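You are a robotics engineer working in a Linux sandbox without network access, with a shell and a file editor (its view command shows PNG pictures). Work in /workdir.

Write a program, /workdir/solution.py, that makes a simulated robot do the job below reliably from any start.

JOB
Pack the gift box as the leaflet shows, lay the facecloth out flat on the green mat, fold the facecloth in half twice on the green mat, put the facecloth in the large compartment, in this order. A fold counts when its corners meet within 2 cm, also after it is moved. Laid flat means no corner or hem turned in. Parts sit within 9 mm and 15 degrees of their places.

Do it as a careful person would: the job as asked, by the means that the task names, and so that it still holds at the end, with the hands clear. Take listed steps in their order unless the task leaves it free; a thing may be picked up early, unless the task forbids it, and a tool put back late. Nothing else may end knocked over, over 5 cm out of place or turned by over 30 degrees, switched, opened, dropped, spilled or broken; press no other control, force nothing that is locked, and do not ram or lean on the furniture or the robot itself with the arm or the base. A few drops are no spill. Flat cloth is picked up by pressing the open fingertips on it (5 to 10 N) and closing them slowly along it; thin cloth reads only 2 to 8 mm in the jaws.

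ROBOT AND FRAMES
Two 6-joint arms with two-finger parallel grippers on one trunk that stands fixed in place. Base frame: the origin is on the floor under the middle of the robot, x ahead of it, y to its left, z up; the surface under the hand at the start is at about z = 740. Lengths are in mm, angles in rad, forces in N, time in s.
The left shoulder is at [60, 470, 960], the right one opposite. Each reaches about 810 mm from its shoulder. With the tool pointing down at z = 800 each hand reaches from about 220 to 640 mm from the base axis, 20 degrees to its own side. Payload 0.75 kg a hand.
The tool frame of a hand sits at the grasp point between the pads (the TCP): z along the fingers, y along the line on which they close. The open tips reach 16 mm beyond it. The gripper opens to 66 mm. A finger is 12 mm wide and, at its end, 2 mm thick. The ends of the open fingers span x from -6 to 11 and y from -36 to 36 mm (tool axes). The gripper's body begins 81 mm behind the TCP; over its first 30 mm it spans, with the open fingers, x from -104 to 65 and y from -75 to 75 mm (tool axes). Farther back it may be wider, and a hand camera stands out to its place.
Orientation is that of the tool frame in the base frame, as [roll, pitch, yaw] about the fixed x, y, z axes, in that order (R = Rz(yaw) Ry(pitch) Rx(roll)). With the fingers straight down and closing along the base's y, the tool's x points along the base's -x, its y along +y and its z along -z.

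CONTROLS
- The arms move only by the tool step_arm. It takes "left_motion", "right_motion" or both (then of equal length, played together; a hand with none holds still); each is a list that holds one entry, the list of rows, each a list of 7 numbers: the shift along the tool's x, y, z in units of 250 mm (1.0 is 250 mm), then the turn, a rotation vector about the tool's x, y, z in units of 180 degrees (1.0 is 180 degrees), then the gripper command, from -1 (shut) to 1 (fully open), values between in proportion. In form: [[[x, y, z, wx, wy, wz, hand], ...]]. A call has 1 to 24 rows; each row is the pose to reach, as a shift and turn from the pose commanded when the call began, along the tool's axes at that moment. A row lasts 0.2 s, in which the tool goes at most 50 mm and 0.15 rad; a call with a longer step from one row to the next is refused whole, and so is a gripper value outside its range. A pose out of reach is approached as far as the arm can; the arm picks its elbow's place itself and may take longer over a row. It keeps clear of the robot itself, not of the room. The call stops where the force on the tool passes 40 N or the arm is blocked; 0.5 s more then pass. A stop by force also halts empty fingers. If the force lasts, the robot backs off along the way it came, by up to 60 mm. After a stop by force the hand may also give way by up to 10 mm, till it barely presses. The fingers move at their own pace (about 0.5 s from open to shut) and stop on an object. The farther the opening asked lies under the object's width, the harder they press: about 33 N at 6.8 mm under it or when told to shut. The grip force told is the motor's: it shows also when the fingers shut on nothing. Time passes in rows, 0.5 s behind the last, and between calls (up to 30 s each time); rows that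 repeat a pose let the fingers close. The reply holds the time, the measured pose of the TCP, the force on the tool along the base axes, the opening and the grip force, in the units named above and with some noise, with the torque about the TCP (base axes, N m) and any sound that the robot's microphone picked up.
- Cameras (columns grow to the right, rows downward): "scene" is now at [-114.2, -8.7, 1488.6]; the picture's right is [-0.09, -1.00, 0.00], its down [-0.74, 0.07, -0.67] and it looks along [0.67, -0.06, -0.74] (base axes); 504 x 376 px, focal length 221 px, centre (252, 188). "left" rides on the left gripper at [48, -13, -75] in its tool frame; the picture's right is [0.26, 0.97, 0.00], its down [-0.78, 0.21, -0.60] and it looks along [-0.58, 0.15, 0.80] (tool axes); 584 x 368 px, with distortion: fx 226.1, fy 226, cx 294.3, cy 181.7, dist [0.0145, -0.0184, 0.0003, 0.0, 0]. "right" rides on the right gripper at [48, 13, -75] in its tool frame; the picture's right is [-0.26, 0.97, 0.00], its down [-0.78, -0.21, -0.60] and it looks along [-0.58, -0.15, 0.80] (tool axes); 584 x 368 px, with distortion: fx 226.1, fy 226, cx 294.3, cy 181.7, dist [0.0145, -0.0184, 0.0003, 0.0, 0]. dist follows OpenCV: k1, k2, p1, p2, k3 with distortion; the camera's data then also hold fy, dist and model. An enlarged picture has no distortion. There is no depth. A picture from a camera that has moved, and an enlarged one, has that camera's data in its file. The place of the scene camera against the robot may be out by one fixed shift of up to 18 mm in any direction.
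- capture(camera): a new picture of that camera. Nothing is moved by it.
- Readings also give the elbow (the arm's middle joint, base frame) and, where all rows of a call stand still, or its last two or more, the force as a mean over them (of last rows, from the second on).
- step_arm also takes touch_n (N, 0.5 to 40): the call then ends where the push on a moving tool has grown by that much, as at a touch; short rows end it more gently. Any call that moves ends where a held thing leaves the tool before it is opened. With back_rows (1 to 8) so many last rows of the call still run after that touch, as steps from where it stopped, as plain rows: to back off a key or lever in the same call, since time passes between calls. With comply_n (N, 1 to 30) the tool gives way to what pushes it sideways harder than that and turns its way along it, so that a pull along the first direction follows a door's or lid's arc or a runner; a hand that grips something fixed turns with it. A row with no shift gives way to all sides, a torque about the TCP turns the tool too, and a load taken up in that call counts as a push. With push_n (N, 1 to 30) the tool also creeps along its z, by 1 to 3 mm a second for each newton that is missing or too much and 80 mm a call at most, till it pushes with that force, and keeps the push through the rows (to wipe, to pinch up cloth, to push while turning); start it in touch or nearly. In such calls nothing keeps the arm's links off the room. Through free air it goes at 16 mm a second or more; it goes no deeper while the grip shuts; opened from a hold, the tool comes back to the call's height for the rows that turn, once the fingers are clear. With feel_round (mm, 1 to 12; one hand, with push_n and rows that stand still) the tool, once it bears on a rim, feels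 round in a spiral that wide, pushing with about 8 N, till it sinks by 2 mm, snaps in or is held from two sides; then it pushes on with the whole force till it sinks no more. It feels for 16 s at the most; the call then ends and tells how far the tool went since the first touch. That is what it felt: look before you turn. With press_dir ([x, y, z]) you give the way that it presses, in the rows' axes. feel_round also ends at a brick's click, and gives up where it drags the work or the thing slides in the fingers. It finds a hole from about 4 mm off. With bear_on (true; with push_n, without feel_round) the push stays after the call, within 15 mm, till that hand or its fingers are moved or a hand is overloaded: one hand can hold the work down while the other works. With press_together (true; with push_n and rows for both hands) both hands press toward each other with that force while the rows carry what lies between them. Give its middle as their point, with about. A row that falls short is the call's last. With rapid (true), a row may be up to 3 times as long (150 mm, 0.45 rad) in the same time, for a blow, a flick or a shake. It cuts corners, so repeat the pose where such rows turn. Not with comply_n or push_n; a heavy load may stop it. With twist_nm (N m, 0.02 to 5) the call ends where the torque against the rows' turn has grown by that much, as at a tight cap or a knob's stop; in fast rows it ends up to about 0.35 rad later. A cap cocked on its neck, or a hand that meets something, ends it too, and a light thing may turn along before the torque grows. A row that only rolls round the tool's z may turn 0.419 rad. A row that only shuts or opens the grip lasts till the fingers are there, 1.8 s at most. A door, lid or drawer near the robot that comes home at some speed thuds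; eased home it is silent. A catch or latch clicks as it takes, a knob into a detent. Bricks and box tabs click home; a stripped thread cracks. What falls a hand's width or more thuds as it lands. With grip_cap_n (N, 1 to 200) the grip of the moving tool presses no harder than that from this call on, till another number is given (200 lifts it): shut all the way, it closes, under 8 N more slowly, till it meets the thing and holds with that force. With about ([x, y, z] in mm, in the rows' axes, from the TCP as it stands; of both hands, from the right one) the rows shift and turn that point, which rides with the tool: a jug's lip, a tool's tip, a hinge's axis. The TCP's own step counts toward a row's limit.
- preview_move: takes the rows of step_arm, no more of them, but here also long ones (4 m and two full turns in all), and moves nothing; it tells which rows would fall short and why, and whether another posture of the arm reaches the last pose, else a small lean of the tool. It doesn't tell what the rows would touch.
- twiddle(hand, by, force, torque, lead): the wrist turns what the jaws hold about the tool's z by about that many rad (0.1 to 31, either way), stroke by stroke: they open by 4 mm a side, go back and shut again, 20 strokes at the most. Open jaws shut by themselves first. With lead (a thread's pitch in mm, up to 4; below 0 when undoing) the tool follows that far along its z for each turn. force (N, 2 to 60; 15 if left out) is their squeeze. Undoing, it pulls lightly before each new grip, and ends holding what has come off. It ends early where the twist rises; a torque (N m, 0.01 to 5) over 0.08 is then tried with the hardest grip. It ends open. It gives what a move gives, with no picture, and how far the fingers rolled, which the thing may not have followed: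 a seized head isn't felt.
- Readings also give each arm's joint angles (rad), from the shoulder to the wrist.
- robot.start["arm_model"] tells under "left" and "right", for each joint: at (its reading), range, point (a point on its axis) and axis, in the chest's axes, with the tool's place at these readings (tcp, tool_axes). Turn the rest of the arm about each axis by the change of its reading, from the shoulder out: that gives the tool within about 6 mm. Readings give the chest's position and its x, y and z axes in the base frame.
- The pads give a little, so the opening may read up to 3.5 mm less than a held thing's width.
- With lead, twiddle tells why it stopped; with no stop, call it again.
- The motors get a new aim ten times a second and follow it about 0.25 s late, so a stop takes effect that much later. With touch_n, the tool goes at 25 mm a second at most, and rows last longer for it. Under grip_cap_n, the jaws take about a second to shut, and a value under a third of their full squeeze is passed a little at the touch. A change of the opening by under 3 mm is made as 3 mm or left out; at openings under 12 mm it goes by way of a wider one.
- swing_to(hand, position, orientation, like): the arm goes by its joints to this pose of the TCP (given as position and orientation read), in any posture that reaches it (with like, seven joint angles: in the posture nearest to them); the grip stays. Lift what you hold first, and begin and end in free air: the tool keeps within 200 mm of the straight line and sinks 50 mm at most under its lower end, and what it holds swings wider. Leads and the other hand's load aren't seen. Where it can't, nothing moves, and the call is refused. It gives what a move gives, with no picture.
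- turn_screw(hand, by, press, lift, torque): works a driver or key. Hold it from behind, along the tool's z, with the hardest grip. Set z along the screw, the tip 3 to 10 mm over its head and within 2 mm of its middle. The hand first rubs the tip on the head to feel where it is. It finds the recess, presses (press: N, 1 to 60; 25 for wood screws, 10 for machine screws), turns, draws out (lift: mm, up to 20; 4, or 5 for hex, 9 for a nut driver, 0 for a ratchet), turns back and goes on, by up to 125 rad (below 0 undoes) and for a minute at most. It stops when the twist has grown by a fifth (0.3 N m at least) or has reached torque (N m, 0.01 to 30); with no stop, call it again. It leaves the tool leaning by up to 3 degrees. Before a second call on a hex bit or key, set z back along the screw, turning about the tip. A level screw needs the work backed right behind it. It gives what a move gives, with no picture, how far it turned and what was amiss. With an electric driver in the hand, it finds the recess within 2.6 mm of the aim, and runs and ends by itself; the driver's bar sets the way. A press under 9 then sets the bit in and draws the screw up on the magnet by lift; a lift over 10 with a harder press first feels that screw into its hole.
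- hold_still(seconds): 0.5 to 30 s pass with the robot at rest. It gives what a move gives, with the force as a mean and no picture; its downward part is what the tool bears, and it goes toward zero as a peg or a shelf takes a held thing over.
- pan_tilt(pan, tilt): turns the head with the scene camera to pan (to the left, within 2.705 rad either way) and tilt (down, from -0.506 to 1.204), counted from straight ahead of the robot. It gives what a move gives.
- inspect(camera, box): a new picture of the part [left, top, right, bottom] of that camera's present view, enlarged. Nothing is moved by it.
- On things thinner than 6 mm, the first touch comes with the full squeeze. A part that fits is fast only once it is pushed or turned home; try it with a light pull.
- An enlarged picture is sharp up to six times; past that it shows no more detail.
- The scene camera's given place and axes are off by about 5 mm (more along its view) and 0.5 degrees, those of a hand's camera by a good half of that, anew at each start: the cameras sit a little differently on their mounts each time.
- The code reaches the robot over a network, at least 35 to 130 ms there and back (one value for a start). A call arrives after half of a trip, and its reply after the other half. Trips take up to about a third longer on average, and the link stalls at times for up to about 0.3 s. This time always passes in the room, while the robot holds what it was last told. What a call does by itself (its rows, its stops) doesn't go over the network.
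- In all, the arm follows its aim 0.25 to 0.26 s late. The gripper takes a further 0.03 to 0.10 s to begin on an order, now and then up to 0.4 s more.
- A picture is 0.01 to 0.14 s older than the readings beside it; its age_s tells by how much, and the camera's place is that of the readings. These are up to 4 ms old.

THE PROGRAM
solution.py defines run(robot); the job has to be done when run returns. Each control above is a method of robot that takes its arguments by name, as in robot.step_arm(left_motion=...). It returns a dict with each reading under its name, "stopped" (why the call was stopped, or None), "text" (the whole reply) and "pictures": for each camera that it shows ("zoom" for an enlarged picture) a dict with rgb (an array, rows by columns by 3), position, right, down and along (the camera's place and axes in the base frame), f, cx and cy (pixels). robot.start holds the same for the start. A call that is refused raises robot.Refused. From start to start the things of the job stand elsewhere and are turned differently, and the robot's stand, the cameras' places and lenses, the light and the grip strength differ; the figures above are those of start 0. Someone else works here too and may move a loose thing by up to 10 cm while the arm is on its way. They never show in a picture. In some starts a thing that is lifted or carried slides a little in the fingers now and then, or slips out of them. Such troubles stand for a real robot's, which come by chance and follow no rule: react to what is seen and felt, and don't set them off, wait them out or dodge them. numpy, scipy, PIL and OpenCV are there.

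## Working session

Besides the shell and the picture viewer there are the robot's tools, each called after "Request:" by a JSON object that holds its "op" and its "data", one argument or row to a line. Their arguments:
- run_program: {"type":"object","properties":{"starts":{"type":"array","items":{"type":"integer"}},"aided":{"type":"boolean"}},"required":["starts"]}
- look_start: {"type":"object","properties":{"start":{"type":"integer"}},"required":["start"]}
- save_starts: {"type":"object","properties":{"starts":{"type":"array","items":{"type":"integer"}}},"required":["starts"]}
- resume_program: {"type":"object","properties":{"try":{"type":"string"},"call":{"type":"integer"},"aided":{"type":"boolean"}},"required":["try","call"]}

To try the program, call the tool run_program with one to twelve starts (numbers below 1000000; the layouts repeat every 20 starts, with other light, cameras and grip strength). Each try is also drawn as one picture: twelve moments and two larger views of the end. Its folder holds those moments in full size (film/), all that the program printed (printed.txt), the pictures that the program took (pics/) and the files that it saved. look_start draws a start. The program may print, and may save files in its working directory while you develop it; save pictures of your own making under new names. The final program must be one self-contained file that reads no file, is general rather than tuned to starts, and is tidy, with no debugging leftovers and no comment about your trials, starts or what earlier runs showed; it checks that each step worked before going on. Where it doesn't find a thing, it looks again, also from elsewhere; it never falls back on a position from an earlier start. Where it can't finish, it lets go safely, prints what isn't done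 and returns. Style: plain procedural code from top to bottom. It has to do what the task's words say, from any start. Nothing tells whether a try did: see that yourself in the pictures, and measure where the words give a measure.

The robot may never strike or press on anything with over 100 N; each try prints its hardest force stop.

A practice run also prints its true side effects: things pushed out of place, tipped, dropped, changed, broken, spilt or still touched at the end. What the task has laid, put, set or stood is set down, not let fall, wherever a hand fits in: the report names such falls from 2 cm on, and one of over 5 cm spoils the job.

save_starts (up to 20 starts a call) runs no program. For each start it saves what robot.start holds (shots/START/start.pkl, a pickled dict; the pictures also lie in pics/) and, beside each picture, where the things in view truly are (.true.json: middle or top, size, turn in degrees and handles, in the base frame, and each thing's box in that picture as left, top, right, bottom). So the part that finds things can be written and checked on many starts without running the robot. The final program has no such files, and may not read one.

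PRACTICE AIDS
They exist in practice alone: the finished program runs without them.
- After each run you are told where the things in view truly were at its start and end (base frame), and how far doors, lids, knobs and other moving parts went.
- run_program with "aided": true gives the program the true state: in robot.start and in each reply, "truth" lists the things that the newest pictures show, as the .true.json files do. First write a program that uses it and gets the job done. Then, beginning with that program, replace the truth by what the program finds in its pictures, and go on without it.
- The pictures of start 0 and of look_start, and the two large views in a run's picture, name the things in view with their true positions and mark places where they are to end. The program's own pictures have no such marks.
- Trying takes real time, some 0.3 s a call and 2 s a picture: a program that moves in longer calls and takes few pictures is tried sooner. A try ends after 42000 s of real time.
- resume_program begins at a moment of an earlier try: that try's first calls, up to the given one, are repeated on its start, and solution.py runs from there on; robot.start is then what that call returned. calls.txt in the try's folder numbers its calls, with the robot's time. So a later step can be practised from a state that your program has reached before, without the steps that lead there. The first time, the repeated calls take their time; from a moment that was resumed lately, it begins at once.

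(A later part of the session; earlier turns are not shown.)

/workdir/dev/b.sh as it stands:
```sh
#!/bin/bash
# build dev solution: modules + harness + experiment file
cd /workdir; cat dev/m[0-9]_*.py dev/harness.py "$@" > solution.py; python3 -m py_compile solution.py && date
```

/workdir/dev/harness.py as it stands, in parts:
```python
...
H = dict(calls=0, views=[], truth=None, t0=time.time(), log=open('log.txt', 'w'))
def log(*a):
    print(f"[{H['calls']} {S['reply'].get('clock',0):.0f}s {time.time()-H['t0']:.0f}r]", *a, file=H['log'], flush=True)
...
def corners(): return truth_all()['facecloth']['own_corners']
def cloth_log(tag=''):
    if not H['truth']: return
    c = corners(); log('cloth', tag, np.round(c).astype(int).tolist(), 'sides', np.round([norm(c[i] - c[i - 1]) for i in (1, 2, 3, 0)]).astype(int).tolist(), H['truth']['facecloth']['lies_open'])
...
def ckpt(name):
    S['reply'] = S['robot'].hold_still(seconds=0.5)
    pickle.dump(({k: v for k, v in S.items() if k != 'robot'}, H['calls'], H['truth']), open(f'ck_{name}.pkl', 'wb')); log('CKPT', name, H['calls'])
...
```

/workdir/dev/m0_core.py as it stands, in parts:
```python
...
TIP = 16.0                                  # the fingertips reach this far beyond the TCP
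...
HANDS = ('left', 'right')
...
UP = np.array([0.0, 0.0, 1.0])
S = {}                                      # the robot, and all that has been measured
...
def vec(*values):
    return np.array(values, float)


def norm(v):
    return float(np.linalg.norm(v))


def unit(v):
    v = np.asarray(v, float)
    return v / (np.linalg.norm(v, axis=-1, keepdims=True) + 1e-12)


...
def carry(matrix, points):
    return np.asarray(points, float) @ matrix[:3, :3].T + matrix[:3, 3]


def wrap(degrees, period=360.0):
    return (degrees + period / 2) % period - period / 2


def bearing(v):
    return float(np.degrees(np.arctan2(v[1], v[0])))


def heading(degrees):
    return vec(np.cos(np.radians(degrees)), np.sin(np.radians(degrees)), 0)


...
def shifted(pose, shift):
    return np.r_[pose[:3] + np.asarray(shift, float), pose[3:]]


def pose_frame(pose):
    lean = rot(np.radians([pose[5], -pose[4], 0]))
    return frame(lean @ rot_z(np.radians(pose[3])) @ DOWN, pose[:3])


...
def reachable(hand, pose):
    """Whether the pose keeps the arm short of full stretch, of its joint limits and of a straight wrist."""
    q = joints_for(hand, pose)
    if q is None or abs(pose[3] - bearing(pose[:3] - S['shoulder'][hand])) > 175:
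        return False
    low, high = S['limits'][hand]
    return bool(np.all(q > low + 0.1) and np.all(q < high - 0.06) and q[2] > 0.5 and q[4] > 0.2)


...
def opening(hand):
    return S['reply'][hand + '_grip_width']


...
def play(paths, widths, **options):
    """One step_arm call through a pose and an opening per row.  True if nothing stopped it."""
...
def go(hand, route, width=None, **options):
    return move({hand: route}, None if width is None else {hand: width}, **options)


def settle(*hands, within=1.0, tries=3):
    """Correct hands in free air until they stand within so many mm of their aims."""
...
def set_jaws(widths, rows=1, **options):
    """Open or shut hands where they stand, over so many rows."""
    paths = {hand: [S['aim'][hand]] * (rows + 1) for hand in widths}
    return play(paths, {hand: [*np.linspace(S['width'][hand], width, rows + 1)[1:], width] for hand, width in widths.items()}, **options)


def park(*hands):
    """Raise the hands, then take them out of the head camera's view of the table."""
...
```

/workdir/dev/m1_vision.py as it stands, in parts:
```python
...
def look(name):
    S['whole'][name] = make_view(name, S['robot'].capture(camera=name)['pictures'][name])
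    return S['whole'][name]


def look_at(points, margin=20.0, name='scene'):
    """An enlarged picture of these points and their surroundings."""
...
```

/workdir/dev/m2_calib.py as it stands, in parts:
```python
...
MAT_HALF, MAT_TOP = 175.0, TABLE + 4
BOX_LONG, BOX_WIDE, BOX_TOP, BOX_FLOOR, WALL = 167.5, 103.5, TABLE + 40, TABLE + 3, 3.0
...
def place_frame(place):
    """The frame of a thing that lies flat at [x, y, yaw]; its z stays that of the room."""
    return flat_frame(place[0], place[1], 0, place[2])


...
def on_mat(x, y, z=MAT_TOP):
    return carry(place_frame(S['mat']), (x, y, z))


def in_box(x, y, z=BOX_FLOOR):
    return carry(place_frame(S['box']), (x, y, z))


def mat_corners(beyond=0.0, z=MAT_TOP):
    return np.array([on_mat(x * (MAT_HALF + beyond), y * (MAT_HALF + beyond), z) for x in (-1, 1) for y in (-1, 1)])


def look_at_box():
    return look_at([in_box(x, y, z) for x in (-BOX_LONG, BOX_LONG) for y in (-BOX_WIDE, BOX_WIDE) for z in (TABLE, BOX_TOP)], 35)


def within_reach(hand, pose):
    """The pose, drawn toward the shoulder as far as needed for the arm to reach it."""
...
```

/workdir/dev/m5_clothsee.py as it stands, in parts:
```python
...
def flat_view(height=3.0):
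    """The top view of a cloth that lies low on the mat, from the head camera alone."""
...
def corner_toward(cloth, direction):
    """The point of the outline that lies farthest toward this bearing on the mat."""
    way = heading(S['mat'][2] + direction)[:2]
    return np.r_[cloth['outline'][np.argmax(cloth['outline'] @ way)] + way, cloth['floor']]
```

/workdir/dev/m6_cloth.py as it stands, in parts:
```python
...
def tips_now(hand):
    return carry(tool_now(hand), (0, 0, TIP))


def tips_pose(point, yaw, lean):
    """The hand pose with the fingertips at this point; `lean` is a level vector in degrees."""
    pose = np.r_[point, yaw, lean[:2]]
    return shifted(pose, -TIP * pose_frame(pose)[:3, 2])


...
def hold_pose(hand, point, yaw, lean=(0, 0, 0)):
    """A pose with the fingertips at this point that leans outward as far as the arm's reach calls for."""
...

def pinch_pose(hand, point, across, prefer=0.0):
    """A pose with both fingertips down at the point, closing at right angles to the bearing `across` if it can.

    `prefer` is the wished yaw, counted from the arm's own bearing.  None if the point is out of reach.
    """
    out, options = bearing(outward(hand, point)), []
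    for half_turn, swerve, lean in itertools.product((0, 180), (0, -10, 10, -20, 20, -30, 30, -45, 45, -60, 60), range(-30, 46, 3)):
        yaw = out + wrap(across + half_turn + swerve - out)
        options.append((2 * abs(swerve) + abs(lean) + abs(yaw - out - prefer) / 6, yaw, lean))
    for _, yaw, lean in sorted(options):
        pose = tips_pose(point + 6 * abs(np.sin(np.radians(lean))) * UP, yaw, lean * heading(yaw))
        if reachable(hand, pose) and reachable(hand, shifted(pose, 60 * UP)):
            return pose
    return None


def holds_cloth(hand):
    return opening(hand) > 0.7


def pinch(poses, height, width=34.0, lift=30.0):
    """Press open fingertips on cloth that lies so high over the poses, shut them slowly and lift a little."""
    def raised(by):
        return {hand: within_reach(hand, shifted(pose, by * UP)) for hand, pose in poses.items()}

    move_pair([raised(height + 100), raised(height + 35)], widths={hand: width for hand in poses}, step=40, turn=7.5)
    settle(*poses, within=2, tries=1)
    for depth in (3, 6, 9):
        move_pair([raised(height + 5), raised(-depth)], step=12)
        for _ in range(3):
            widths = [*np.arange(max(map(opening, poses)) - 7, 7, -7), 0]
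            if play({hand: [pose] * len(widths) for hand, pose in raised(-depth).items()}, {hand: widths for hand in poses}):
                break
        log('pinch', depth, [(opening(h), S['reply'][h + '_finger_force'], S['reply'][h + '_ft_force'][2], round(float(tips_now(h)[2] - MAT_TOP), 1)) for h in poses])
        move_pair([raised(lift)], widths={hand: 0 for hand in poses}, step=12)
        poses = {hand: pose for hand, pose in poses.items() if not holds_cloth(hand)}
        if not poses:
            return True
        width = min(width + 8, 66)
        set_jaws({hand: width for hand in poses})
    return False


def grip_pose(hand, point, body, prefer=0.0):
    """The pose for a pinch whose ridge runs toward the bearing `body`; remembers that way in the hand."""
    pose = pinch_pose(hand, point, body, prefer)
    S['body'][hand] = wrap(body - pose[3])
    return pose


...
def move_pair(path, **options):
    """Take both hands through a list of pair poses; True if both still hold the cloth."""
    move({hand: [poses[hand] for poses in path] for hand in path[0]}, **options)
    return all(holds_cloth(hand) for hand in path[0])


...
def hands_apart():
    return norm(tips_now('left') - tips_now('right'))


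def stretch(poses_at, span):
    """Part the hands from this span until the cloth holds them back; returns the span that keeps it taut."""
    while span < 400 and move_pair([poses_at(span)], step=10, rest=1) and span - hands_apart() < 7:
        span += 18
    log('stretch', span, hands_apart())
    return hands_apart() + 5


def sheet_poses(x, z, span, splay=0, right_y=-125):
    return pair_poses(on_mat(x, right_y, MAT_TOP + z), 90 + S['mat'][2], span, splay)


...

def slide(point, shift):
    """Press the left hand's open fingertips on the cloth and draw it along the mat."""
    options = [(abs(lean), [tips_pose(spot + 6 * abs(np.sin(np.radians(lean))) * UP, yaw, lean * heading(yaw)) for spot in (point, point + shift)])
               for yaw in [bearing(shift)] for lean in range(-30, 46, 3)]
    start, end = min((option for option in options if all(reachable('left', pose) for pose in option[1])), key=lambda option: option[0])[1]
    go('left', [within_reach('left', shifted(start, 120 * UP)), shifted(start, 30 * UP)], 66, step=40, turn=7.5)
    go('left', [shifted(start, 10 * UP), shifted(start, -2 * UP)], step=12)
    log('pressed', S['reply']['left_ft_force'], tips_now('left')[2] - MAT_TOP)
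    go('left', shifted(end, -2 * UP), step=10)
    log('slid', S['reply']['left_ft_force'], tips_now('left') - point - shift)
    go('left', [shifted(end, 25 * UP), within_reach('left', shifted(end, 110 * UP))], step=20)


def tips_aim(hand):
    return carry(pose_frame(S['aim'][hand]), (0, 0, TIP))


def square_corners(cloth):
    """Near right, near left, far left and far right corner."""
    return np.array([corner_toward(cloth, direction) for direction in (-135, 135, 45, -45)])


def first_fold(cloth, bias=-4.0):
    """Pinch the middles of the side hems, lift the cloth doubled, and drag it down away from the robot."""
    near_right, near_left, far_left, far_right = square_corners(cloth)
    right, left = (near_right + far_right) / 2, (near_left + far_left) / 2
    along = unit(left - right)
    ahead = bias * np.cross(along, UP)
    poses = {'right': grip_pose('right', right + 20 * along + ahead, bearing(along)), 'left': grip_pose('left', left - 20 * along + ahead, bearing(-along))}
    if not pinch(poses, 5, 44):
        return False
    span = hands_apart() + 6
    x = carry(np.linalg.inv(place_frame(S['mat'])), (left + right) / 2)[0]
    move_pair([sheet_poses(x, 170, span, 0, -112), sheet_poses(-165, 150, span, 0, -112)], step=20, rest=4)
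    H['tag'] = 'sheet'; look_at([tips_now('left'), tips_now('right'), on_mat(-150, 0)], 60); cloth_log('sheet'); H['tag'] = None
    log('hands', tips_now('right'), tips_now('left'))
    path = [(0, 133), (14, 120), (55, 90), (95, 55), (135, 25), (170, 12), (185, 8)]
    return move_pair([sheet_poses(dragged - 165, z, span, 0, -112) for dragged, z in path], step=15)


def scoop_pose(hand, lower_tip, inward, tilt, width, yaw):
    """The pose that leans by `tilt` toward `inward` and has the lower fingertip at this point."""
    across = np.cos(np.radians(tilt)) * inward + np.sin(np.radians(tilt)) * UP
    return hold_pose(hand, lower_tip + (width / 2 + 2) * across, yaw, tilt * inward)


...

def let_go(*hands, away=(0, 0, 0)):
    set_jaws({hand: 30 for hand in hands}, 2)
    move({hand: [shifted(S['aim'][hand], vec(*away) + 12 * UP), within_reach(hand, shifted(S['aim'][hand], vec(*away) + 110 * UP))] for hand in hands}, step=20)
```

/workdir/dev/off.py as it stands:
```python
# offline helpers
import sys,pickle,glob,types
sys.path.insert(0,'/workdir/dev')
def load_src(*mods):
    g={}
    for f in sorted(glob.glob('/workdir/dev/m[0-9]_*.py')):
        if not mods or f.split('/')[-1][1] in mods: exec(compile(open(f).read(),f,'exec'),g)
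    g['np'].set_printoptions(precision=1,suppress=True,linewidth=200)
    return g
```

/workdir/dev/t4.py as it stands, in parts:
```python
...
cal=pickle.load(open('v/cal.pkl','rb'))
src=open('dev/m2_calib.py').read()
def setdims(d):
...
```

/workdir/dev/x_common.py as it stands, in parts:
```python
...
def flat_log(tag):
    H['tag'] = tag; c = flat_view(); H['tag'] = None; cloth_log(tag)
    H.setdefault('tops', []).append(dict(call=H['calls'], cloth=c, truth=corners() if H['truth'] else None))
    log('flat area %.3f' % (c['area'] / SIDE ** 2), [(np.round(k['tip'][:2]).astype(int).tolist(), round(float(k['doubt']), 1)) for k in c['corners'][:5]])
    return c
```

```bash
cd /workdir && grep -v 'flat area' runs/020_start17/log.txt | cut -c1-170; rm -f v/a.png; python3 dev/sheet.py 020 'edge' 330 4
```

```text
[163 281s 0r] resumed /workdir/runs/018_start17/ck_fold1.pkl
[164 281s 1r] cloth before [[417, -6, 747], [407, -6, 749], [403, 279, 755], [410, 275, 747]] sides [10, 285, 11, 281] 0.48
[169 290s 9r] 45 level 1.3247634356387152 slid [14.7 21.   2. ] [-5.0, 11.8, 11.4]
[171 290s 10r] cloth in [[417, -6, 747], [407, -6, 749], [403, 279, 755], [410, 275, 747]] sides [10, 285, 11, 281] 0.48
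[174 296s 20r] cloth before [[417, -6, 747], [407, -6, 749], [403, 279, 755], [410, 275, 747]] sides [10, 285, 11, 281] 0.48
[179 305s 30r] 35 level 1.6741902885573836 slid [2.2 1.  2.8] [-4.4, 1.8, 1.3]
[181 305s 32r] cloth in [[417, -6, 747], [408, -6, 749], [408, 278, 751], [415, 273, 747]] sides [9, 284, 9, 279] 0.46
[184 311s 42r] cloth before [[417, -6, 747], [408, -6, 749], [401, 278, 753], [415, 275, 747]] sides [9, 284, 16, 281] 0.48
[189 320s 53r] 25 level 1.690518635961098 slid [14.  15.5  1.8] [-5.4, 11.3, 11.5]
[191 320s 55r] cloth in [[417, -6, 747], [408, -6, 749], [402, 278, 751], [415, 275, 747]] sides [9, 284, 14, 281] 0.47
[194 326s 67r] cloth before [[417, -6, 747], [408, -6, 749], [401, 278, 751], [415, 275, 747]] sides [9, 284, 15, 281] 0.48
[197 333s 81r] 15 level 1.904963325591325 slid [5.5 2.8 1.6] [-3.7, 2.9, 3.2]
[199 333s 83r] cloth in [[417, -6, 747], [408, -6, 749], [404, 277, 750], [415, 275, 747]] sides [9, 283, 12, 281] 0.46
[201 339s 94r] end
(1320, 492)
```

View /workdir/v/a.png

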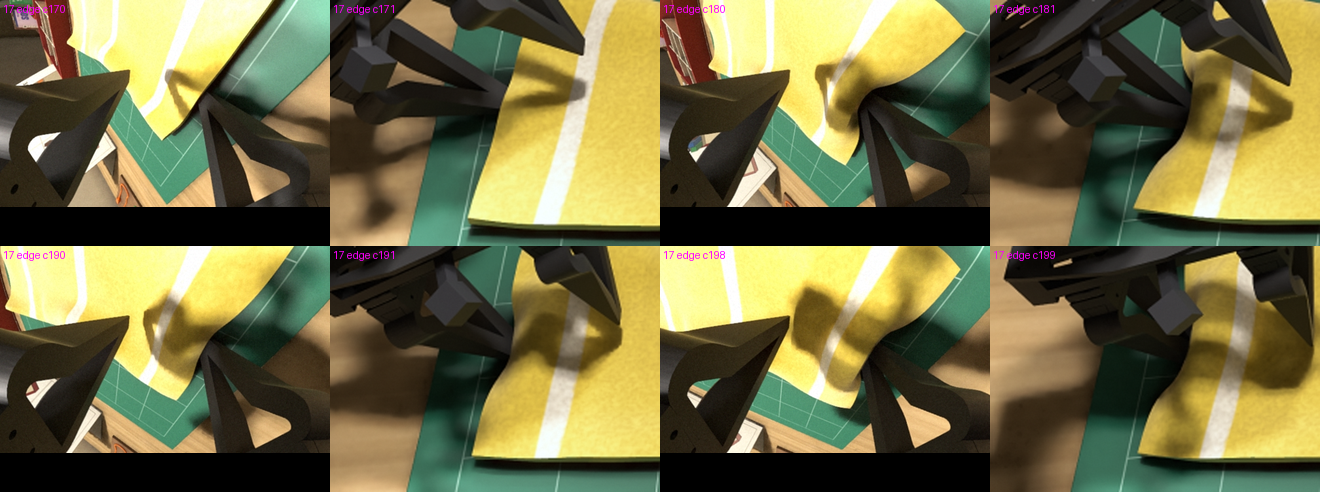

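```bash
cd /workdir/dev && cat > t17.py <<'E'
from off import *
import json
g=load_src(); globals().update(g)
D=pickle.load(open('/workdir/runs/018_start17/data.pkl','rb')); S.update(D['S'])
for h in HANDS: S['errors'][h]=np.zeros(17)
print(S['shoulder'])
for n in range(20):
    st=pickle.load(open(f'/workdir/shots/{n}/start.pkl','rb'))
    T={}
    for f in glob.glob(f'/workdir/shots/{n}/pics/*.true.json'):
        J=json.load(open(f)); J=J['things'] if isinstance(J,dict) else J
        for t in J:
            if 'centre' in t: T[t['name']]=t
    m,b=np.array(T['green mat']['centre']),np.array(T['gift box']['centre'])
    row=[]
    for x in (-100,-40):
      for turn in (0,25):
        ok=[]
        for gap in range(120,260,10):
            p=vec(m[0]+x,b[1]+103.5+gap+28,MAT_TOP+2); 
            if reachable('right',tips_pose(p,-turn,55*heading(90-turn))): ok.append(gap)
        row.append(max(ok) if ok else None)
    print(n,m[:2],b[:2],'gap now',round(m[1]-139-b[1]-103.5),row)
E
python3 t17.py
```

```text
{'left': array([ 60.1, 470.1, 960. ]), 'right': array([  60.1, -469.9,  960. ])}
0 [446.  97.] [ 451. -225.] gap now 80 [250, 170, 230, 190]
1 [456. 135.] [ 451. -175.] gap now 68 [220, 160, 170, 140]
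2 [490. 136.] [ 501. -175.] gap now 68 [190, 150, 140, 140]
3 [498. 132.] [ 501. -175.] gap now 64 [190, 150, 130, 140]
4 [436. 188.] [ 451. -125.] gap now 70 [180, None, 140, None]
5 [441. 228.] [ 451. -125.] gap now 110 [180, None, 130, None]
6 [438. 180.] [ 451. -125.] gap now 62 [180, None, 140, None]
7 [498. 136.] [ 501. -175.] gap now 68 [190, 150, 130, 140]
8 [440.  92.] [ 451. -225.] gap now 74 [250, 150, 240, 190]
9 [390. 136.] [ 401. -175.] gap now 68 [250, 190, 220, 140]
10 [450.  83.] [ 467. -223.] gap now 64 [250, 190, 230, 190]
11 [451.  93.] [ 473. -223.] gap now 74 [250, 190, 220, 190]
12 [450. 197.] [ 468. -123.] gap now 78 [170, None, 130, None]
13 [491. 144.] [ 501. -175.] gap now 76 [190, 150, 140, 140]
14 [450.  84.] [ 451. -225.] gap now 66 [250, 190, 230, 190]
15 [442. 175.] [ 452. -174.] gap now 106 [220, None, 180, 140]
16 [436. 120.] [ 451. -225.] gap now 102 [250, 140, 240, 200]
17 [506. 135.] [ 501. -175.] gap now 68 [180, 140, 130, 140]
18 [446. 197.] [ 445. -123.] gap now 78 [170, None, 130, None]
19 [444. 184.] [ 451. -125.] gap now 66 [170, None, 130, None]
```

```bash
cd /workdir && cat > dev/x8.py <<'E'
def trial(mode, tilt, width, depth, along, hand='left'):
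    cloth = flat_view()
    near_right, near_left, far_left, far_right = square_corners(cloth)
    start = near_left + along * unit(far_left - near_left); way = heading(-90)
    def pose(x, z, w=width): return scoop_pose(hand, start + x * way + z * UP, way, min(tilt, 45 + w / 4), w, 0)
    go(hand, [within_reach(hand, shifted(pose(-12, 0), 90 * UP)), pose(-12, 20)], width, step=40, turn=7.5); settle(hand, within=1.5, tries=2)
    go(hand, [pose(-12, 6), pose(-12, -2)], step=8)
    level = (tips_now(hand) - tips_aim(hand))[2] - 2
    if mode == 'hover':
        go(hand, pose(depth, level), step=4)
        lag = tips_now(hand) - tips_aim(hand); F = S['reply'][hand + '_ft_force']
        go(hand, pose(depth, level - 2))
    else:
        down = (-UP) @ S['command'][hand][:3, :3]; want = carry(pose_frame(pose(depth, level)), (0, 0, TIP))
        go(hand, pose(depth, level), step=3, push_n=1.5, press_dir=down.tolist())
        lag = tips_now(hand) - want; F = S['reply'][hand + '_ft_force']
    H['tag'] = 'edge'; look(hand); H['tag'] = None
    widths = [*np.arange(width - 6, 9, -6), 0]
    play({hand: [pose(depth, level - 1, max(w, 8)) for w in widths]}, {hand: widths})
    go(hand, pose(depth, 22, 8), 0, step=10)
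    H['tag'] = 'edge'; look_at([start], 70); H['tag'] = None
    log(mode, tilt, width, depth, 'level %.1f' % level, 'lag', lag, F, 'open', opening(hand), S['reply'][hand + '_finger_force'], np.round(corners()[2:]).astype(int).tolist())
    go(hand, pose(depth - 4, 6, 8), step=8); go(hand, pose(depth - 8, 5, 24), 24, step=3); go(hand, pose(-25, 6, 24), step=10); park(hand)
def experiment(resumed):
    for mode, tilt, width, depth, along in (('hover', 55, 40, 24, 58), ('push', 55, 40, 24, 58), ('hover', 55, 40, 32, 45), ('push', 55, 40, 32, 45), ('hover', 48, 50, 26, 65), ('push', 48, 50, 26, 65)):
        trial(mode, tilt, width, depth, along)
E
dev/b.sh dev/x_common.py dev/x8.py
```

```text
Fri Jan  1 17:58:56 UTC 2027
```

Request:
{"op": "resume_program", "data": {
  "try": "018_start17",
  "call": 163,
  "aided": true
}}

```text
start 17: the program ran to its end; ended at 404 s after 90 calls; force stops 0; side effects: none; picture: runs/021_start17/film.png
truly, at the start (base frame, mm): gift box middle [501.0, -175.0, 760.0], turned -90.0 degrees; squid can middle [601.0, -353.0, 790.0], turned -120.0 degrees; meat loaf can middle [413.0, -326.0, 790.0], turned -175.0 degrees; bean can middle [501.0, -353.0, 790.0], turned -40.0 degrees; soap pack middle [544.0, -443.0, 790.0], turned -87.0 degrees; candle pack middle [401.0, -529.0, 795.0], turned 180.0 degrees; coffee pack middle [630.0, -443.0, 791.0], turned -88.0 degrees; biscuit pack middle [399.0, -448.0, 796.0], turned 136.0 degrees; facecloth middle [462.0, 153.0, 766.0], its own corners [[450.0, 223.0, 762.0], [496.0, 162.0, 746.0], [515.0, 209.0, 756.0], [335.0, 94.0, 753.0]], 23% lying open; green mat top [506.0, 135.0, 744.0], turned -90.0 degrees; large compartment top [434.0, -175.0,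 743.0], turned -90.0 degrees; gift goods board middle [501.0, -395.0, 743.0], turned -90.0 degrees; green mat middle [506.0, 135.0, 742.0], turned -90.0 degrees
truly, at the end (base frame, mm): gift box middle [503.0, -180.0, 760.0], turned -89.0 degrees; squid can middle [601.0, -353.0, 790.0], turned -120.0 degrees; meat loaf can middle [413.0, -326.0, 790.0], turned -175.0 degrees; bean can middle [501.0, -353.0, 790.0], turned -40.0 degrees; soap pack middle [544.0, -443.0, 790.0], turned -87.0 degrees; candle pack middle [401.0, -529.0, 795.0], turned 180.0 degrees; coffee pack middle [630.0, -443.0, 791.0], turned -88.0 degrees; biscuit pack middle [399.0, -448.0, 796.0], turned 136.0 degrees; facecloth middle [465.0, 116.0, 752.0], its own corners [[421.0, -36.0, 747.0], [408.0, -24.0, 748.0], [392.0, 262.0, 752.0], [393.0, 250.0, 747.0]], 49% lying open; green mat top [507.0, 103.0, 744.0], turned -87.0 degrees; large compartment top [436.0, -182.0, 743.0], turned -89.0 degrees
```

```bash
cd /workdir && grep -v 'flat area' runs/021_start17/log.txt | cut -c1-190; rm -f v/a.png; python3 dev/sheet.py 021 'edge' 300 4
```

```text
[163 281s 0r] resumed /workdir/runs/018_start17/ck_fold1.pkl
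[175 294s 24r] hover 55 40 24 level 1.0 lag [5.5 0.1 2.5] [-2.0, -0.4, -0.6] open 6.4 12.9 [[397, 281, 776], [415, 277, 747]]
[189 314s 71r] push 55 40 24 level 1.0 lag [ 3.9 -2.4  2.4] [-4.7, 0.7, 1.9] open 8.1 15.7 [[407, 285, 769], [422, 276, 751]]
[205 336s 121r] hover 55 40 32 level 1.0 lag [-0.4 -0.   2.1] [0.1, 0.4, -3.1] open 7.7 17.2 [[407, 285, 766], [415, 274, 756]]
[219 356s 166r] push 55 40 32 level 1.3 lag [3.3 4.7 0.8] [-4.7, 3.1, 5.3] open 7.5 14.9 [[409, 285, 759], [409, 279, 756]]
[235 377s 212r] hover 48 50 26 level -2.0 lag [ 8.2 12.8  0.4] [-5.3, 5.9, 3.3] open 0.0 17.1 [[395, 260, 749], [397, 251, 747]]
[249 396s 239r] push 48 50 26 level -2.3 lag [3.3 4.2 1.8] [-4.2, 3.4, 2.1] open 2.2 24.9 [[390, 263, 770], [394, 251, 749]]
[253 404s 251r] end
(1200, 669)
```

View /workdir/v/a.png

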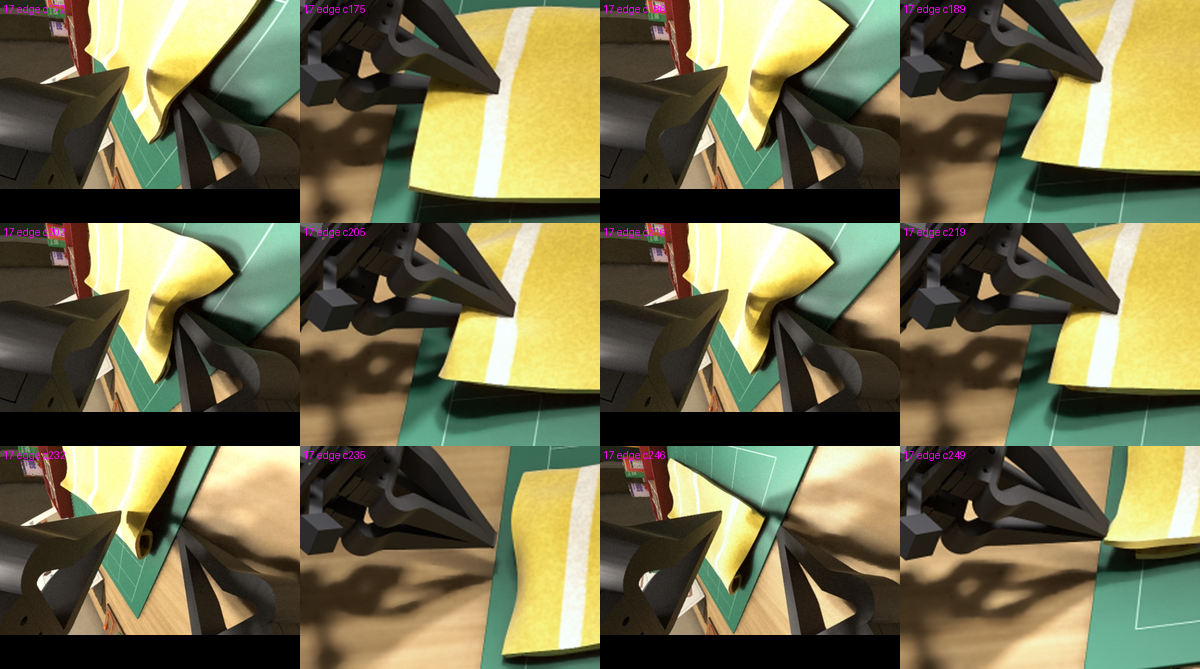

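```bash
cd /workdir
python3 - <<'E'
p='dev/m0_core.py'; s=open(p).read()
s=s.replace("np.all(q < high - 0.06)","np.all(q < high - 0.035)")
open(p,'w').write(s)
p='dev/m2_calib.py'; s=open(p).read()
s=s.replace("def mat_corners(",'''def seen_from(name, points):
    """The points in the frame of the mat or of the box."""
    return carry(np.linalg.inv(place_frame(S[name])), points)


def mat_corners(''')
open(p,'w').write(s)
p='dev/m6_cloth.py'; s=open(p).read()
s=s.replace("for _ in range(3):\n            widths","for _ in range(6):\n            widths")
a=s.index("def first_fold"); b=s.index("def let_go")
s=s[:a]+'''def first_fold(cloth, bias=-7.0):
    """Pinch the middles of the side hems, lift the cloth doubled, and drag it down away from the robot."""
    near_right, near_left, far_left, far_right = square_corners(cloth)
    right, left = (nearest_rim(cloth, (near + far) / 2) for near, far in ((near_right, far_right), (near_left, far_left)))
    along = unit(left - right)
    ahead = bias * np.cross(along, UP)
    poses = {'right': grip_pose('right', right + 20 * along + ahead, bearing(along)), 'left': grip_pose('left', left - 20 * along + ahead, bearing(-along))}
    if not pinch(poses, 5, 44):
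        return False
    log('pinched', [tips_now(h) - carry(pose_frame(poses[h]), (0, 0, TIP)) for h in HANDS])
    span, x = hands_apart(), seen_from('mat', (left + right) / 2)[0]
    move_pair([sheet_poses(x, 160, span), sheet_poses(-150, 160, span)], step=20)
    span = stretch(lambda span: sheet_poses(-185, 150, span), span + 10)
    move_pair([sheet_poses(-185, 145, span)], rest=2)
    settle(*HANDS, within=8, tries=0)
    H['tag'] = 'sheet'; look_at([tips_now('left'), tips_now('right'), on_mat(-150, 0)], 60); cloth_log('sheet'); H['tag'] = None
    log('hands', tips_now('right'), tips_now('left'))
    path = [(14, 124), (55, 90), (95, 55), (135, 25), (160, 12), (175, 8)]
    return move_pair([sheet_poses(dragged - 185, z, span) for dragged, z in path], step=15)


def scoop_pose(hand, lower_tip, inward, width, yaw):
    """The pose that leans toward `inward` as far as the gripper's body allows, with the lower fingertip at this point."""
    tilt = min(55, 45 + width / 4)
    across = np.cos(np.radians(tilt)) * inward + np.sin(np.radians(tilt)) * UP
    return hold_pose(hand, lower_tip + (width / 2 + 2) * across, yaw, tilt * inward)


def scoop(hand, edge, inward, depth, width):
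    """Slide the lower finger over the mat under an edge and shut the upper one on it; returns where it gripped."""
    def pose(x, z, opened=width):
        return scoop_pose(hand, edge + x * inward + z * UP, inward, opened, wrap(bearing(inward) + 90, 180))

    go(hand, [within_reach(hand, shifted(pose(-10, 0), z * UP)) for z in (130, 20)], width, step=40, turn=7.5)
    settle(hand, within=1.5, tries=2)
    go(hand, [pose(-10, 6), pose(-10, -2)], step=8)
    level = (tips_now(hand) - tips_aim(hand))[2] - 2
    if abs(seen_from('mat', edge - 10 * inward)[:2]).max() > MAT_HALF - 3:
        level = max(level, 1.5)
        go(hand, pose(-10, level + 2))
    go(hand, pose(depth, level), step=4)
    lag = (tips_aim(hand) - tips_now(hand)) @ inward
    log('scoop level', level, 'lag', tips_now(hand) - tips_aim(hand), S['reply'][hand + '_ft_force'], S['aim'][hand])
    if lag > 6:
        go(hand, pose(depth, level + 2), rest=1)
    go(hand, pose(depth, level - 2))
    H['tag'] = 'edge'; look(hand); H['tag'] = None
    for _ in range(4):
        widths = [*np.arange(opening(hand) - 6, 9, -6), 0]
        if play({hand: [pose(depth, level - 1, max(opened, 10)) for opened in widths]}, {hand: widths}):
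            break
    gripped = tips_now(hand)
    go(hand, pose(depth, 20, 10), 0, step=10)
    log('lifted', opening(hand), S['reply'][hand + '_finger_force'], gripped - edge)
    H['tag'] = 'edge'; look_at([edge], 90); cloth_log('edge'); H['tag'] = None
    return gripped


def short_end(cloth, side):
    """The near corner at the left (1) or right (-1) end of the folded cloth, and the way along that end."""
    near, far = (corner_toward(cloth, side * direction) for direction in (135, 45))
    return near, unit(nearest_rim(cloth, near + 85 * unit(far - near)) - near)


def lean_back(hand, point, way, yaw, most):
    """A pose at the point with the wrist ahead of the fingers toward `way`, by `most` degrees or as many as it can."""
    poses = (tips_pose(point, yaw, -lean * way) for lean in np.arange(most, -30, -3))
    return next((pose for pose in poses if reachable(hand, pose)), None) if most else None


def slip_off(hand, way):
    """Open a little and draw the fingers off the held edge, toward `way` and up."""
    back = -pose_frame(S['aim'][hand])[:3, 2]
    set_jaws({hand: opening(hand) + 12})
    first = shifted(S['aim'][hand], 22 * back + 16 * way)
    go(hand, [within_reach(hand, first), within_reach(hand, shifted(first, 15 * back + 25 * UP)), within_reach(hand, shifted(first, 110 * UP))], step=12)


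def second_fold(cloth):
    """Take both layers at the strip's left end, draw the strip away from the box, and turn that half over like a page."""
    corner, along = short_end(cloth, 1)
    inward = np.cross(along, UP)
    gripped = scoop('left', corner + 52 * along, inward, 27, 40) - corner
    if opening('left') < 4.8:
        return False
    pull = BOX_WIDE + 168 - seen_from('box', corner_toward(cloth, -135))[1]
    go('left', shifted(S['aim']['left'], pull * heading(S['mat'][2] + 90)), step=12)
    H['tag'] = 'pulled'; corner, end_along = short_end(flat_view(), -1); cloth_log('pulled'); H['tag'] = None
    start, end = tips_aim('left') * (1, 1, 0) + MAT_TOP * UP, corner + (gripped @ along) * end_along + (gripped @ inward) * np.cross(UP, end_along)
    way, yaw = unit(end - start), bearing(end_along)
    path = [hold_pose('left', start + share * (end - start) + z * UP, yaw, lean * way) for share, z, lean in ((0.25, 62, 28), (0.5, 88, 5))]
    path += [lean_back('left', start + share * (end - start) + z * UP, way, yaw, lean) for share, z, lean in ((0.8, 62, 25), (0.97, 30, 42), (1, 18, 42))]
    go('left', path[:2], step=12)
    H['tag'] = 'turn'; look_at([start, end], 90); cloth_log('turn'); H['tag'] = None
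    go('left', path[2:4], step=12)
    settle('left', within=2, tries=1)
    go('left', path[4], step=12)
    H['tag'] = 'turn'; look_at([start, end], 90); cloth_log('turn'); H['tag'] = None
    log('end', S['aim']['left'], tips_now('left') - tips_aim('left'), corner, end_along)
    held = holds_cloth('left')
    slip_off('left', way)
    return held


def stow_cloth(cloth):
    """Take all four layers at their hems, lift the packet over the wall and drag it down in the large compartment."""
    def pose(y, z, lean):
        return hold_pose('right', in_box(x, y, BOX_FLOOR + z), S['box'][2], lean * heading(S['box'][2] + 90))

    corner, along = short_end(cloth, -1)
    gripped = scoop('right', corner + 52 * along, np.cross(UP, along), 30, 50) - corner
    x = -67.5 - 72 + gripped @ along
    if opening('right') < 9:
        return False
    here = seen_from('box', tips_aim('right'))[1]
    go('right', [pose(here + 25, 90, 35), pose(here + 30, 185, 25), pose(80, 185, 5), pose(80, 140, 0)], step=15, rest=3)
    H['tag'] = 'carry'; look_at([tips_now('right'), in_box(-67, 60)], 90); cloth_log('carry'); log(tips_now('right')); H['tag'] = None
    go('right', [pose(*step) for step in ((70, 115, 3), (30, 80, 15), (-10, 45, 25), (-38, 20, 30), (-46, 14, 30))], step=12)
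    H['tag'] = 'carry'; look_at([tips_now('right'), in_box(-67, 60)], 90); cloth_log('laid'); H['tag'] = None
    held = holds_cloth('right')
    slip_off('right', 0.5 * heading(S['box'][2] - 90))
    return held


'''+s[b:]
s=s.replace("right_y=-125","right_y=-116")
open(p,'w').write(s)
p='dev/m5_clothsee.py'; s=open(p).read()
s+='''

def nearest_rim(cloth, point):
    return np.r_[cloth['outline'][np.argmin(np.linalg.norm(cloth['outline'] - point[:2], axis=1))], cloth['floor']]
'''
open(p,'w').write(s)
E
cat > dev/x8.py <<'E'
def spread():
    c = corners(); return max(norm(a - b) for a in c for b in c)
def back_end(resumed):
    cloth = flat_log('before')
    if 'fine' in resumed:
        log('fold', first_fold(cloth), tips_now('right'), tips_now('left')); let_go(*HANDS); park(*HANDS); cloth = flat_log('fold1'); ckpt('fold1')
    if 'fold2' not in resumed:
        ok = second_fold(cloth); park('left'); cloth = flat_log('fold2'); log('fold2', ok, spread()); ckpt('fold2')
        if not ok: return
    ok = stow_cloth(cloth); park('right'); H['tag'] = 'stowed'; look_at_box(); cloth_log('stowed'); log('stow', ok, spread())
experiment = back_end
E
dev/b.sh dev/x_common.py dev/x8.py
```

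```text
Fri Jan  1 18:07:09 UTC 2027
```

Request:
{"op": "resume_program", "data": {
  "try": "017_start17",
  "call": 146,
  "aided": true
}}

```text
start 17: the program ran to its end; ended at 347 s after 56 calls; force stops 0; side effects: face towel is still touched; picture: runs/022_start17/film.png
truly, at the start (base frame, mm): gift box middle [501.0, -175.0, 760.0], turned -90.0 degrees; squid can middle [601.0, -353.0, 790.0], turned -120.0 degrees; meat loaf can middle [413.0, -326.0, 790.0], turned -175.0 degrees; bean can middle [501.0, -353.0, 790.0], turned -40.0 degrees; soap pack middle [544.0, -443.0, 790.0], turned -87.0 degrees; candle pack middle [401.0, -529.0, 795.0], turned 180.0 degrees; coffee pack middle [630.0, -443.0, 791.0], turned -88.0 degrees; biscuit pack middle [399.0, -448.0, 796.0], turned 136.0 degrees; facecloth middle [462.0, 153.0, 766.0], its own corners [[450.0, 223.0, 762.0], [496.0, 162.0, 746.0], [515.0, 209.0, 756.0], [335.0, 94.0, 753.0]], 23% lying open; green mat top [506.0, 135.0, 744.0], turned -90.0 degrees; large compartment top [434.0, -175.0, 743.0], turned -90.0 degrees; gift goods board middle [501.0, -395.0, 743.0], turned -90.0 degrees; green mat middle [506.0, 135.0, 742.0], turned -90.0 degrees
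truly, at the end (base frame, mm): gift box middle [501.0, -175.0, 760.0], turned -90.0 degrees; squid can middle [601.0, -353.0, 790.0], turned -120.0 degrees; meat loaf can middle [413.0, -326.0, 790.0], turned -175.0 degrees; bean can middle [501.0, -353.0, 790.0], turned -40.0 degrees; soap pack middle [544.0, -443.0, 790.0], turned -87.0 degrees; candle pack middle [401.0, -529.0, 795.0], turned 180.0 degrees; coffee pack middle [630.0, -443.0, 791.0], turned -88.0 degrees; biscuit pack middle [399.0, -448.0, 796.0], turned 136.0 degrees; facecloth middle [242.0, -605.0, 1018.0], its own corners [[191.0, -626.0, 1076.0], [202.0, -615.0, 1091.0], [175.0, -608.0, 1093.0], [177.0, -583.0, 1090.0]], 11% lying open; green mat top [506.0, 135.0, 744.0], turned -90.0 degrees; large compartment top [434.0, -175.0, 743.0], turned -90.0 degrees
```

```bash
cd /workdir && grep -v 'flat area' runs/022_start17/log.txt | cut -c1-190; rm -f v/a.png; python3 dev/sheet.py 022 'sheet|fold1|edge|pulled|turn|fold2|carry|stowed' 300 5
```

```text
[146 247s 0r] resumed /workdir/runs/017_start17/ck_fine.pkl
[147 247s 1r] cloth before [[613, -16, 753], [331, 9, 747], [342, 275, 748], [626, 268, 747]] sides [283, 266, 284, 284] 0.97
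[151 262s 50r] pinch 3 [(8.6, 5.1, 9.6, 5.6), (8.6, 6.4, 17.2, 4.3)]
[152 263s 58r] pinched [array([ 0.8,  0.7, 28.5]), array([-1.9,  2.2, 29.9])]
[156 270s 83r] stretch 280.861811114288 263.30112045797244
[158 272s 88r] cloth sheet [[340, 20, 758], [321, 6, 780], [312, 292, 763], [334, 301, 759]] sides [32, 287, 24, 281] 0.08
[158 272s 88r] hands [317.3  27.7 892.7] [324.  285.9 890.7]
[159 276s 106r] fold True [487.7  26.3 755.7] [488.7 282.2 750.6]
[164 286s 122r] cloth fold1 [[353, 15, 747], [375, 5, 752], [363, 292, 753], [362, 300, 747]] sides [25, 287, 10, 285] 0.51
[165 287s 123r] CKPT fold1 165
[171 296s 134r] scoop level 1.5973080020150974 lag [6.1 3.2 2.7] [-3.2, 1.5, 3.3] [414.7 272.6 772.8  -0.4  -0.4 -55. ]
[175 304s 172r] lifted 8.8 3.1 [  0.  -30.    7.6]
[176 304s 173r] cloth edge [[353, 15, 747], [374, 7, 752], [363, 293, 772], [378, 297, 747]] sides [23, 287, 29, 283] 0.5
[178 307s 181r] cloth pulled [[347, 96, 747], [365, 92, 753], [371, 377, 770], [384, 360, 743]] sides [19, 286, 34, 266] 0.5
[180 310s 193r] cloth turn [[347, 96, 747], [365, 92, 752], [358, 243, 862], [377, 270, 829]] sides [19, 187, 47, 195] 0.32
[184 315s 212r] cloth turn [[347, 96, 747], [365, 92, 753], [348, 99, 772], [361, 150, 778]] sides [19, 26, 53, 64] 0.26
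[184 315s 212r] end [399.9 112.2 774.9  -4.6   2.3  35.9] [-0.7  0.7  2. ] [345.9  95.8 744. ] [ 1.  -0.1  0. ]
[188 323s 224r] cloth fold2 [[347, 96, 747], [365, 92, 752], [346, 94, 755], [344, 103, 767]] sides [19, 19, 15, 21] 0.27
[188 323s 224r] fold2 True 28.05352027821107
[189 324s 225r] CKPT fold2 189
[194 335s 245r] scoop level 1.6006746454065706 lag [3.  0.8 3.7] [-4.7, -6.3, 2.6] [399.9 123.5 776.9  -3.8   3.6  54.9]
[198 339s 263r] lifted 8.6 23.1 [ 3.4 38.7 12.8]
[199 339s 264r] cloth edge [[358, 105, 762], [370, 101, 779], [344, 101, 780], [340, 119, 793]] sides [21, 26, 23, 38] 0.25
[202 347s 290r] cloth stowed [[190, -625, 1076], [200, -614, 1091], [173, -606, 1093], [176, -580, 1090]] sides [21, 28, 26, 49] 0.11
[202 347s 290r] stow False 48.5489443757534
[202 347s 290r] end
(1500, 669)
```

View /workdir/v/a.png

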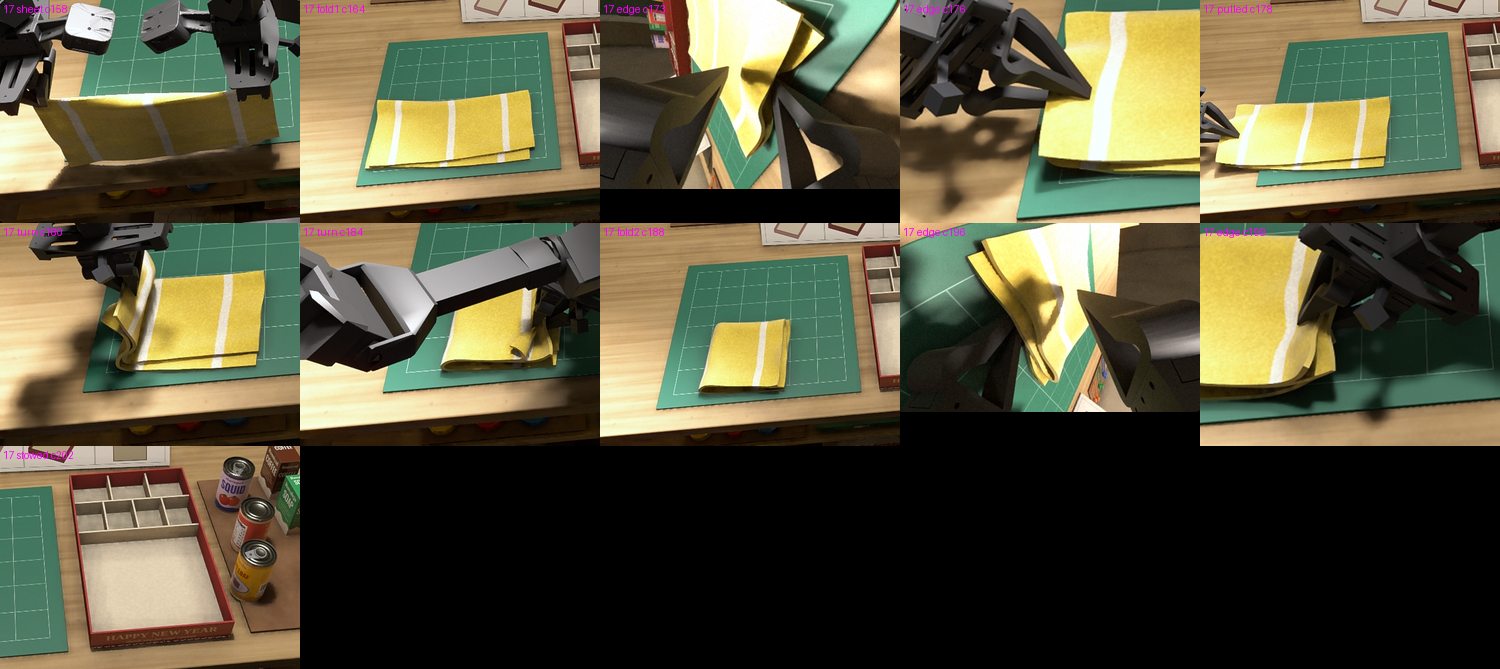

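```bash
cd /workdir
python3 - <<'E'
p='dev/m6_cloth.py'; s=open(p).read()
a=s.index("def slide("); b=s.index("def tips_aim")
s=s[:a]+'''def slide(strokes, height, width=40.0):
    """Press fingertips on cloth that lies so high and draw its top layer along: a (point, shift, yaw) per hand."""
    def poses(z, share):
        return {hand: within_reach(hand, shifted(start[hand], z * UP + share[hand])) for hand in strokes}

    start = {hand: pinch_pose(hand, point, yaw, also=shift) for hand, (point, shift, yaw) in strokes.items()}
    still, drawn = ({hand: share * shift for hand, (_, shift, _) in strokes.items()} for share in (0, 1))
    move_pair([poses(120, still), poses(height + 25, still)], widths={hand: width for hand in strokes}, step=40, turn=7.5)
    settle(*strokes, within=2, tries=1)
    move_pair([poses(height + 8, still), poses(height - 4, still)], step=10)
    goal = {hand: tips_now(hand) + drawn[hand] for hand in strokes}
    log('pressed', [(S['reply'][h + '_ft_force'], round(tips_now(h)[2] - MAT_TOP, 1)) for h in strokes])
    for _ in range(3):
        move_pair([poses(height - 4, drawn)], step=7)
        short = {hand: (goal[hand] - tips_now(hand)) * (1, 1, 0) for hand in strokes}
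        log('short', short)
        if max(map(norm, short.values())) < 2.5:
            break
        drawn = {hand: drawn[hand] + np.clip(0.8 * short[hand], -12, 12) for hand in strokes}
    there = {hand: (tips_now(hand) - carry(pose_frame(start[hand]), (0, 0, TIP))) * (1, 1, 0) for hand in strokes}
    move_pair([poses(height + 6, there)])
    move_pair([poses(height + 30, there), poses(110, there)], step=20)


'''+s[b:]
s=s.replace("def pinch_pose(hand, point, across, prefer=0.0):","def pinch_pose(hand, point, across, prefer=0.0, also=(0, 0, 0)):")
s=s.replace("if reachable(hand, pose) and reachable(hand, shifted(pose, 60 * UP)):","if all(reachable(hand, shifted(pose, shift)) for shift in (-6 * UP, 60 * UP, also)):")
s=s.replace('''def pinch(poses''','''def squeeze(*hands):
    """Jaws that stopped early on soft folds press only lightly: order them shut afresh."""
    for _ in range(3):
        weak = [hand for hand in hands if S['reply'][hand + '_finger_force'] < 14 and opening(hand) > 4.5]
        if weak:
            log('weak', [(opening(h), S['reply'][h + '_finger_force']) for h in weak])
            set_jaws({hand: max(3.3, opening(hand) - 6) for hand in weak})
            log(' mid', [(opening(h), S['reply'][h + '_finger_force']) for h in weak])
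            set_jaws({hand: 0 for hand in weak})
            log(' now', [(opening(h), S['reply'][h + '_finger_force']) for h in weak])


def pinch(poses''')
s=s.replace("""        log('pinch', depth""","""        squeeze(*poses)
        log('pinch', depth""")
s=s.replace("    gripped = tips_now(hand)\n","    squeeze(hand)\n    gripped = tips_now(hand)\n")
s=s.replace("if opening('right') < 9:","if opening('right') < 5:").replace("if opening('left') < 4.8:","if opening('left') < 3.6:")
s=s.replace('''def stow_cloth(''','''def pat(hand, points, height, yaw):
    """Press the open fingertips straight down on these points of the cloth in turn."""
    poses = [pinch_pose(hand, point, yaw) for point in points]
    go(hand, [within_reach(hand, shifted(poses[0], z * UP)) for z in (110, height + 25)], 66, step=40, turn=7.5)
    go(hand, [shifted(pose, z * UP) for pose in poses for z in (height + 22, height - 3, height - 3, height + 22)], step=12)
    go(hand, within_reach(hand, shifted(poses[-1], 110 * UP)))


def stow_cloth(''')
open(p,'w').write(s)
E
cat > dev/x8.py <<'E'
def spread():
    c = corners(); return max(norm(a - b) for a in c for b in c)
def hem_view(cloth):
    H['tag'] = 'hem'; q = square_corners(cloth); look_at([q[0], q[1], q[0] + (40, 0, 0), q[1] + (40, 0, 0)], 15); H['tag'] = None
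def close_view(cloth):
    c = corner_toward(cloth, -135); H['tag'] = 'near'; look_at([c + (30, 30, 0)], 65); H['tag'] = None; cloth_log('near'); log('spread', spread())
def back_end(resumed):
    cloth = flat_log('before')
    if 'fold1' in resumed:
        hem_view(cloth)
        c = corners() * (1, 1, 0) + MAT_TOP * UP
        slide({'right': (c[1] + (25, 38, 0), c[0] - c[1], 0), 'left': (c[2] + (25, -38, 0), c[3] - c[2], 0)}, 7); park(*HANDS)
        cloth = flat_log('fold1'); hem_view(cloth); ckpt('even')
    if 'fold2' not in resumed:
        ok = second_fold(cloth); park('left'); cloth = flat_log('fold2'); log('fold2', ok, spread()); close_view(cloth); ckpt('fold2')
        if not ok: return
    corner, along = short_end(cloth, -1)
    pat('left', [corner + 50 * along + d * np.cross(UP, along) for d in (75, 50, 25)], 14, bearing(along) - 90); park('left'); cloth = flat_log('pat'); close_view(cloth); ckpt('pat')
    ok = stow_cloth(cloth); park('right'); H['tag'] = 'stowed'; look_at_box(); cloth_log('stowed'); log('stow', ok, spread())
experiment = back_end
E
dev/b.sh dev/x_common.py dev/x8.py
```

```text
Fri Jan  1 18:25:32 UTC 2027
```

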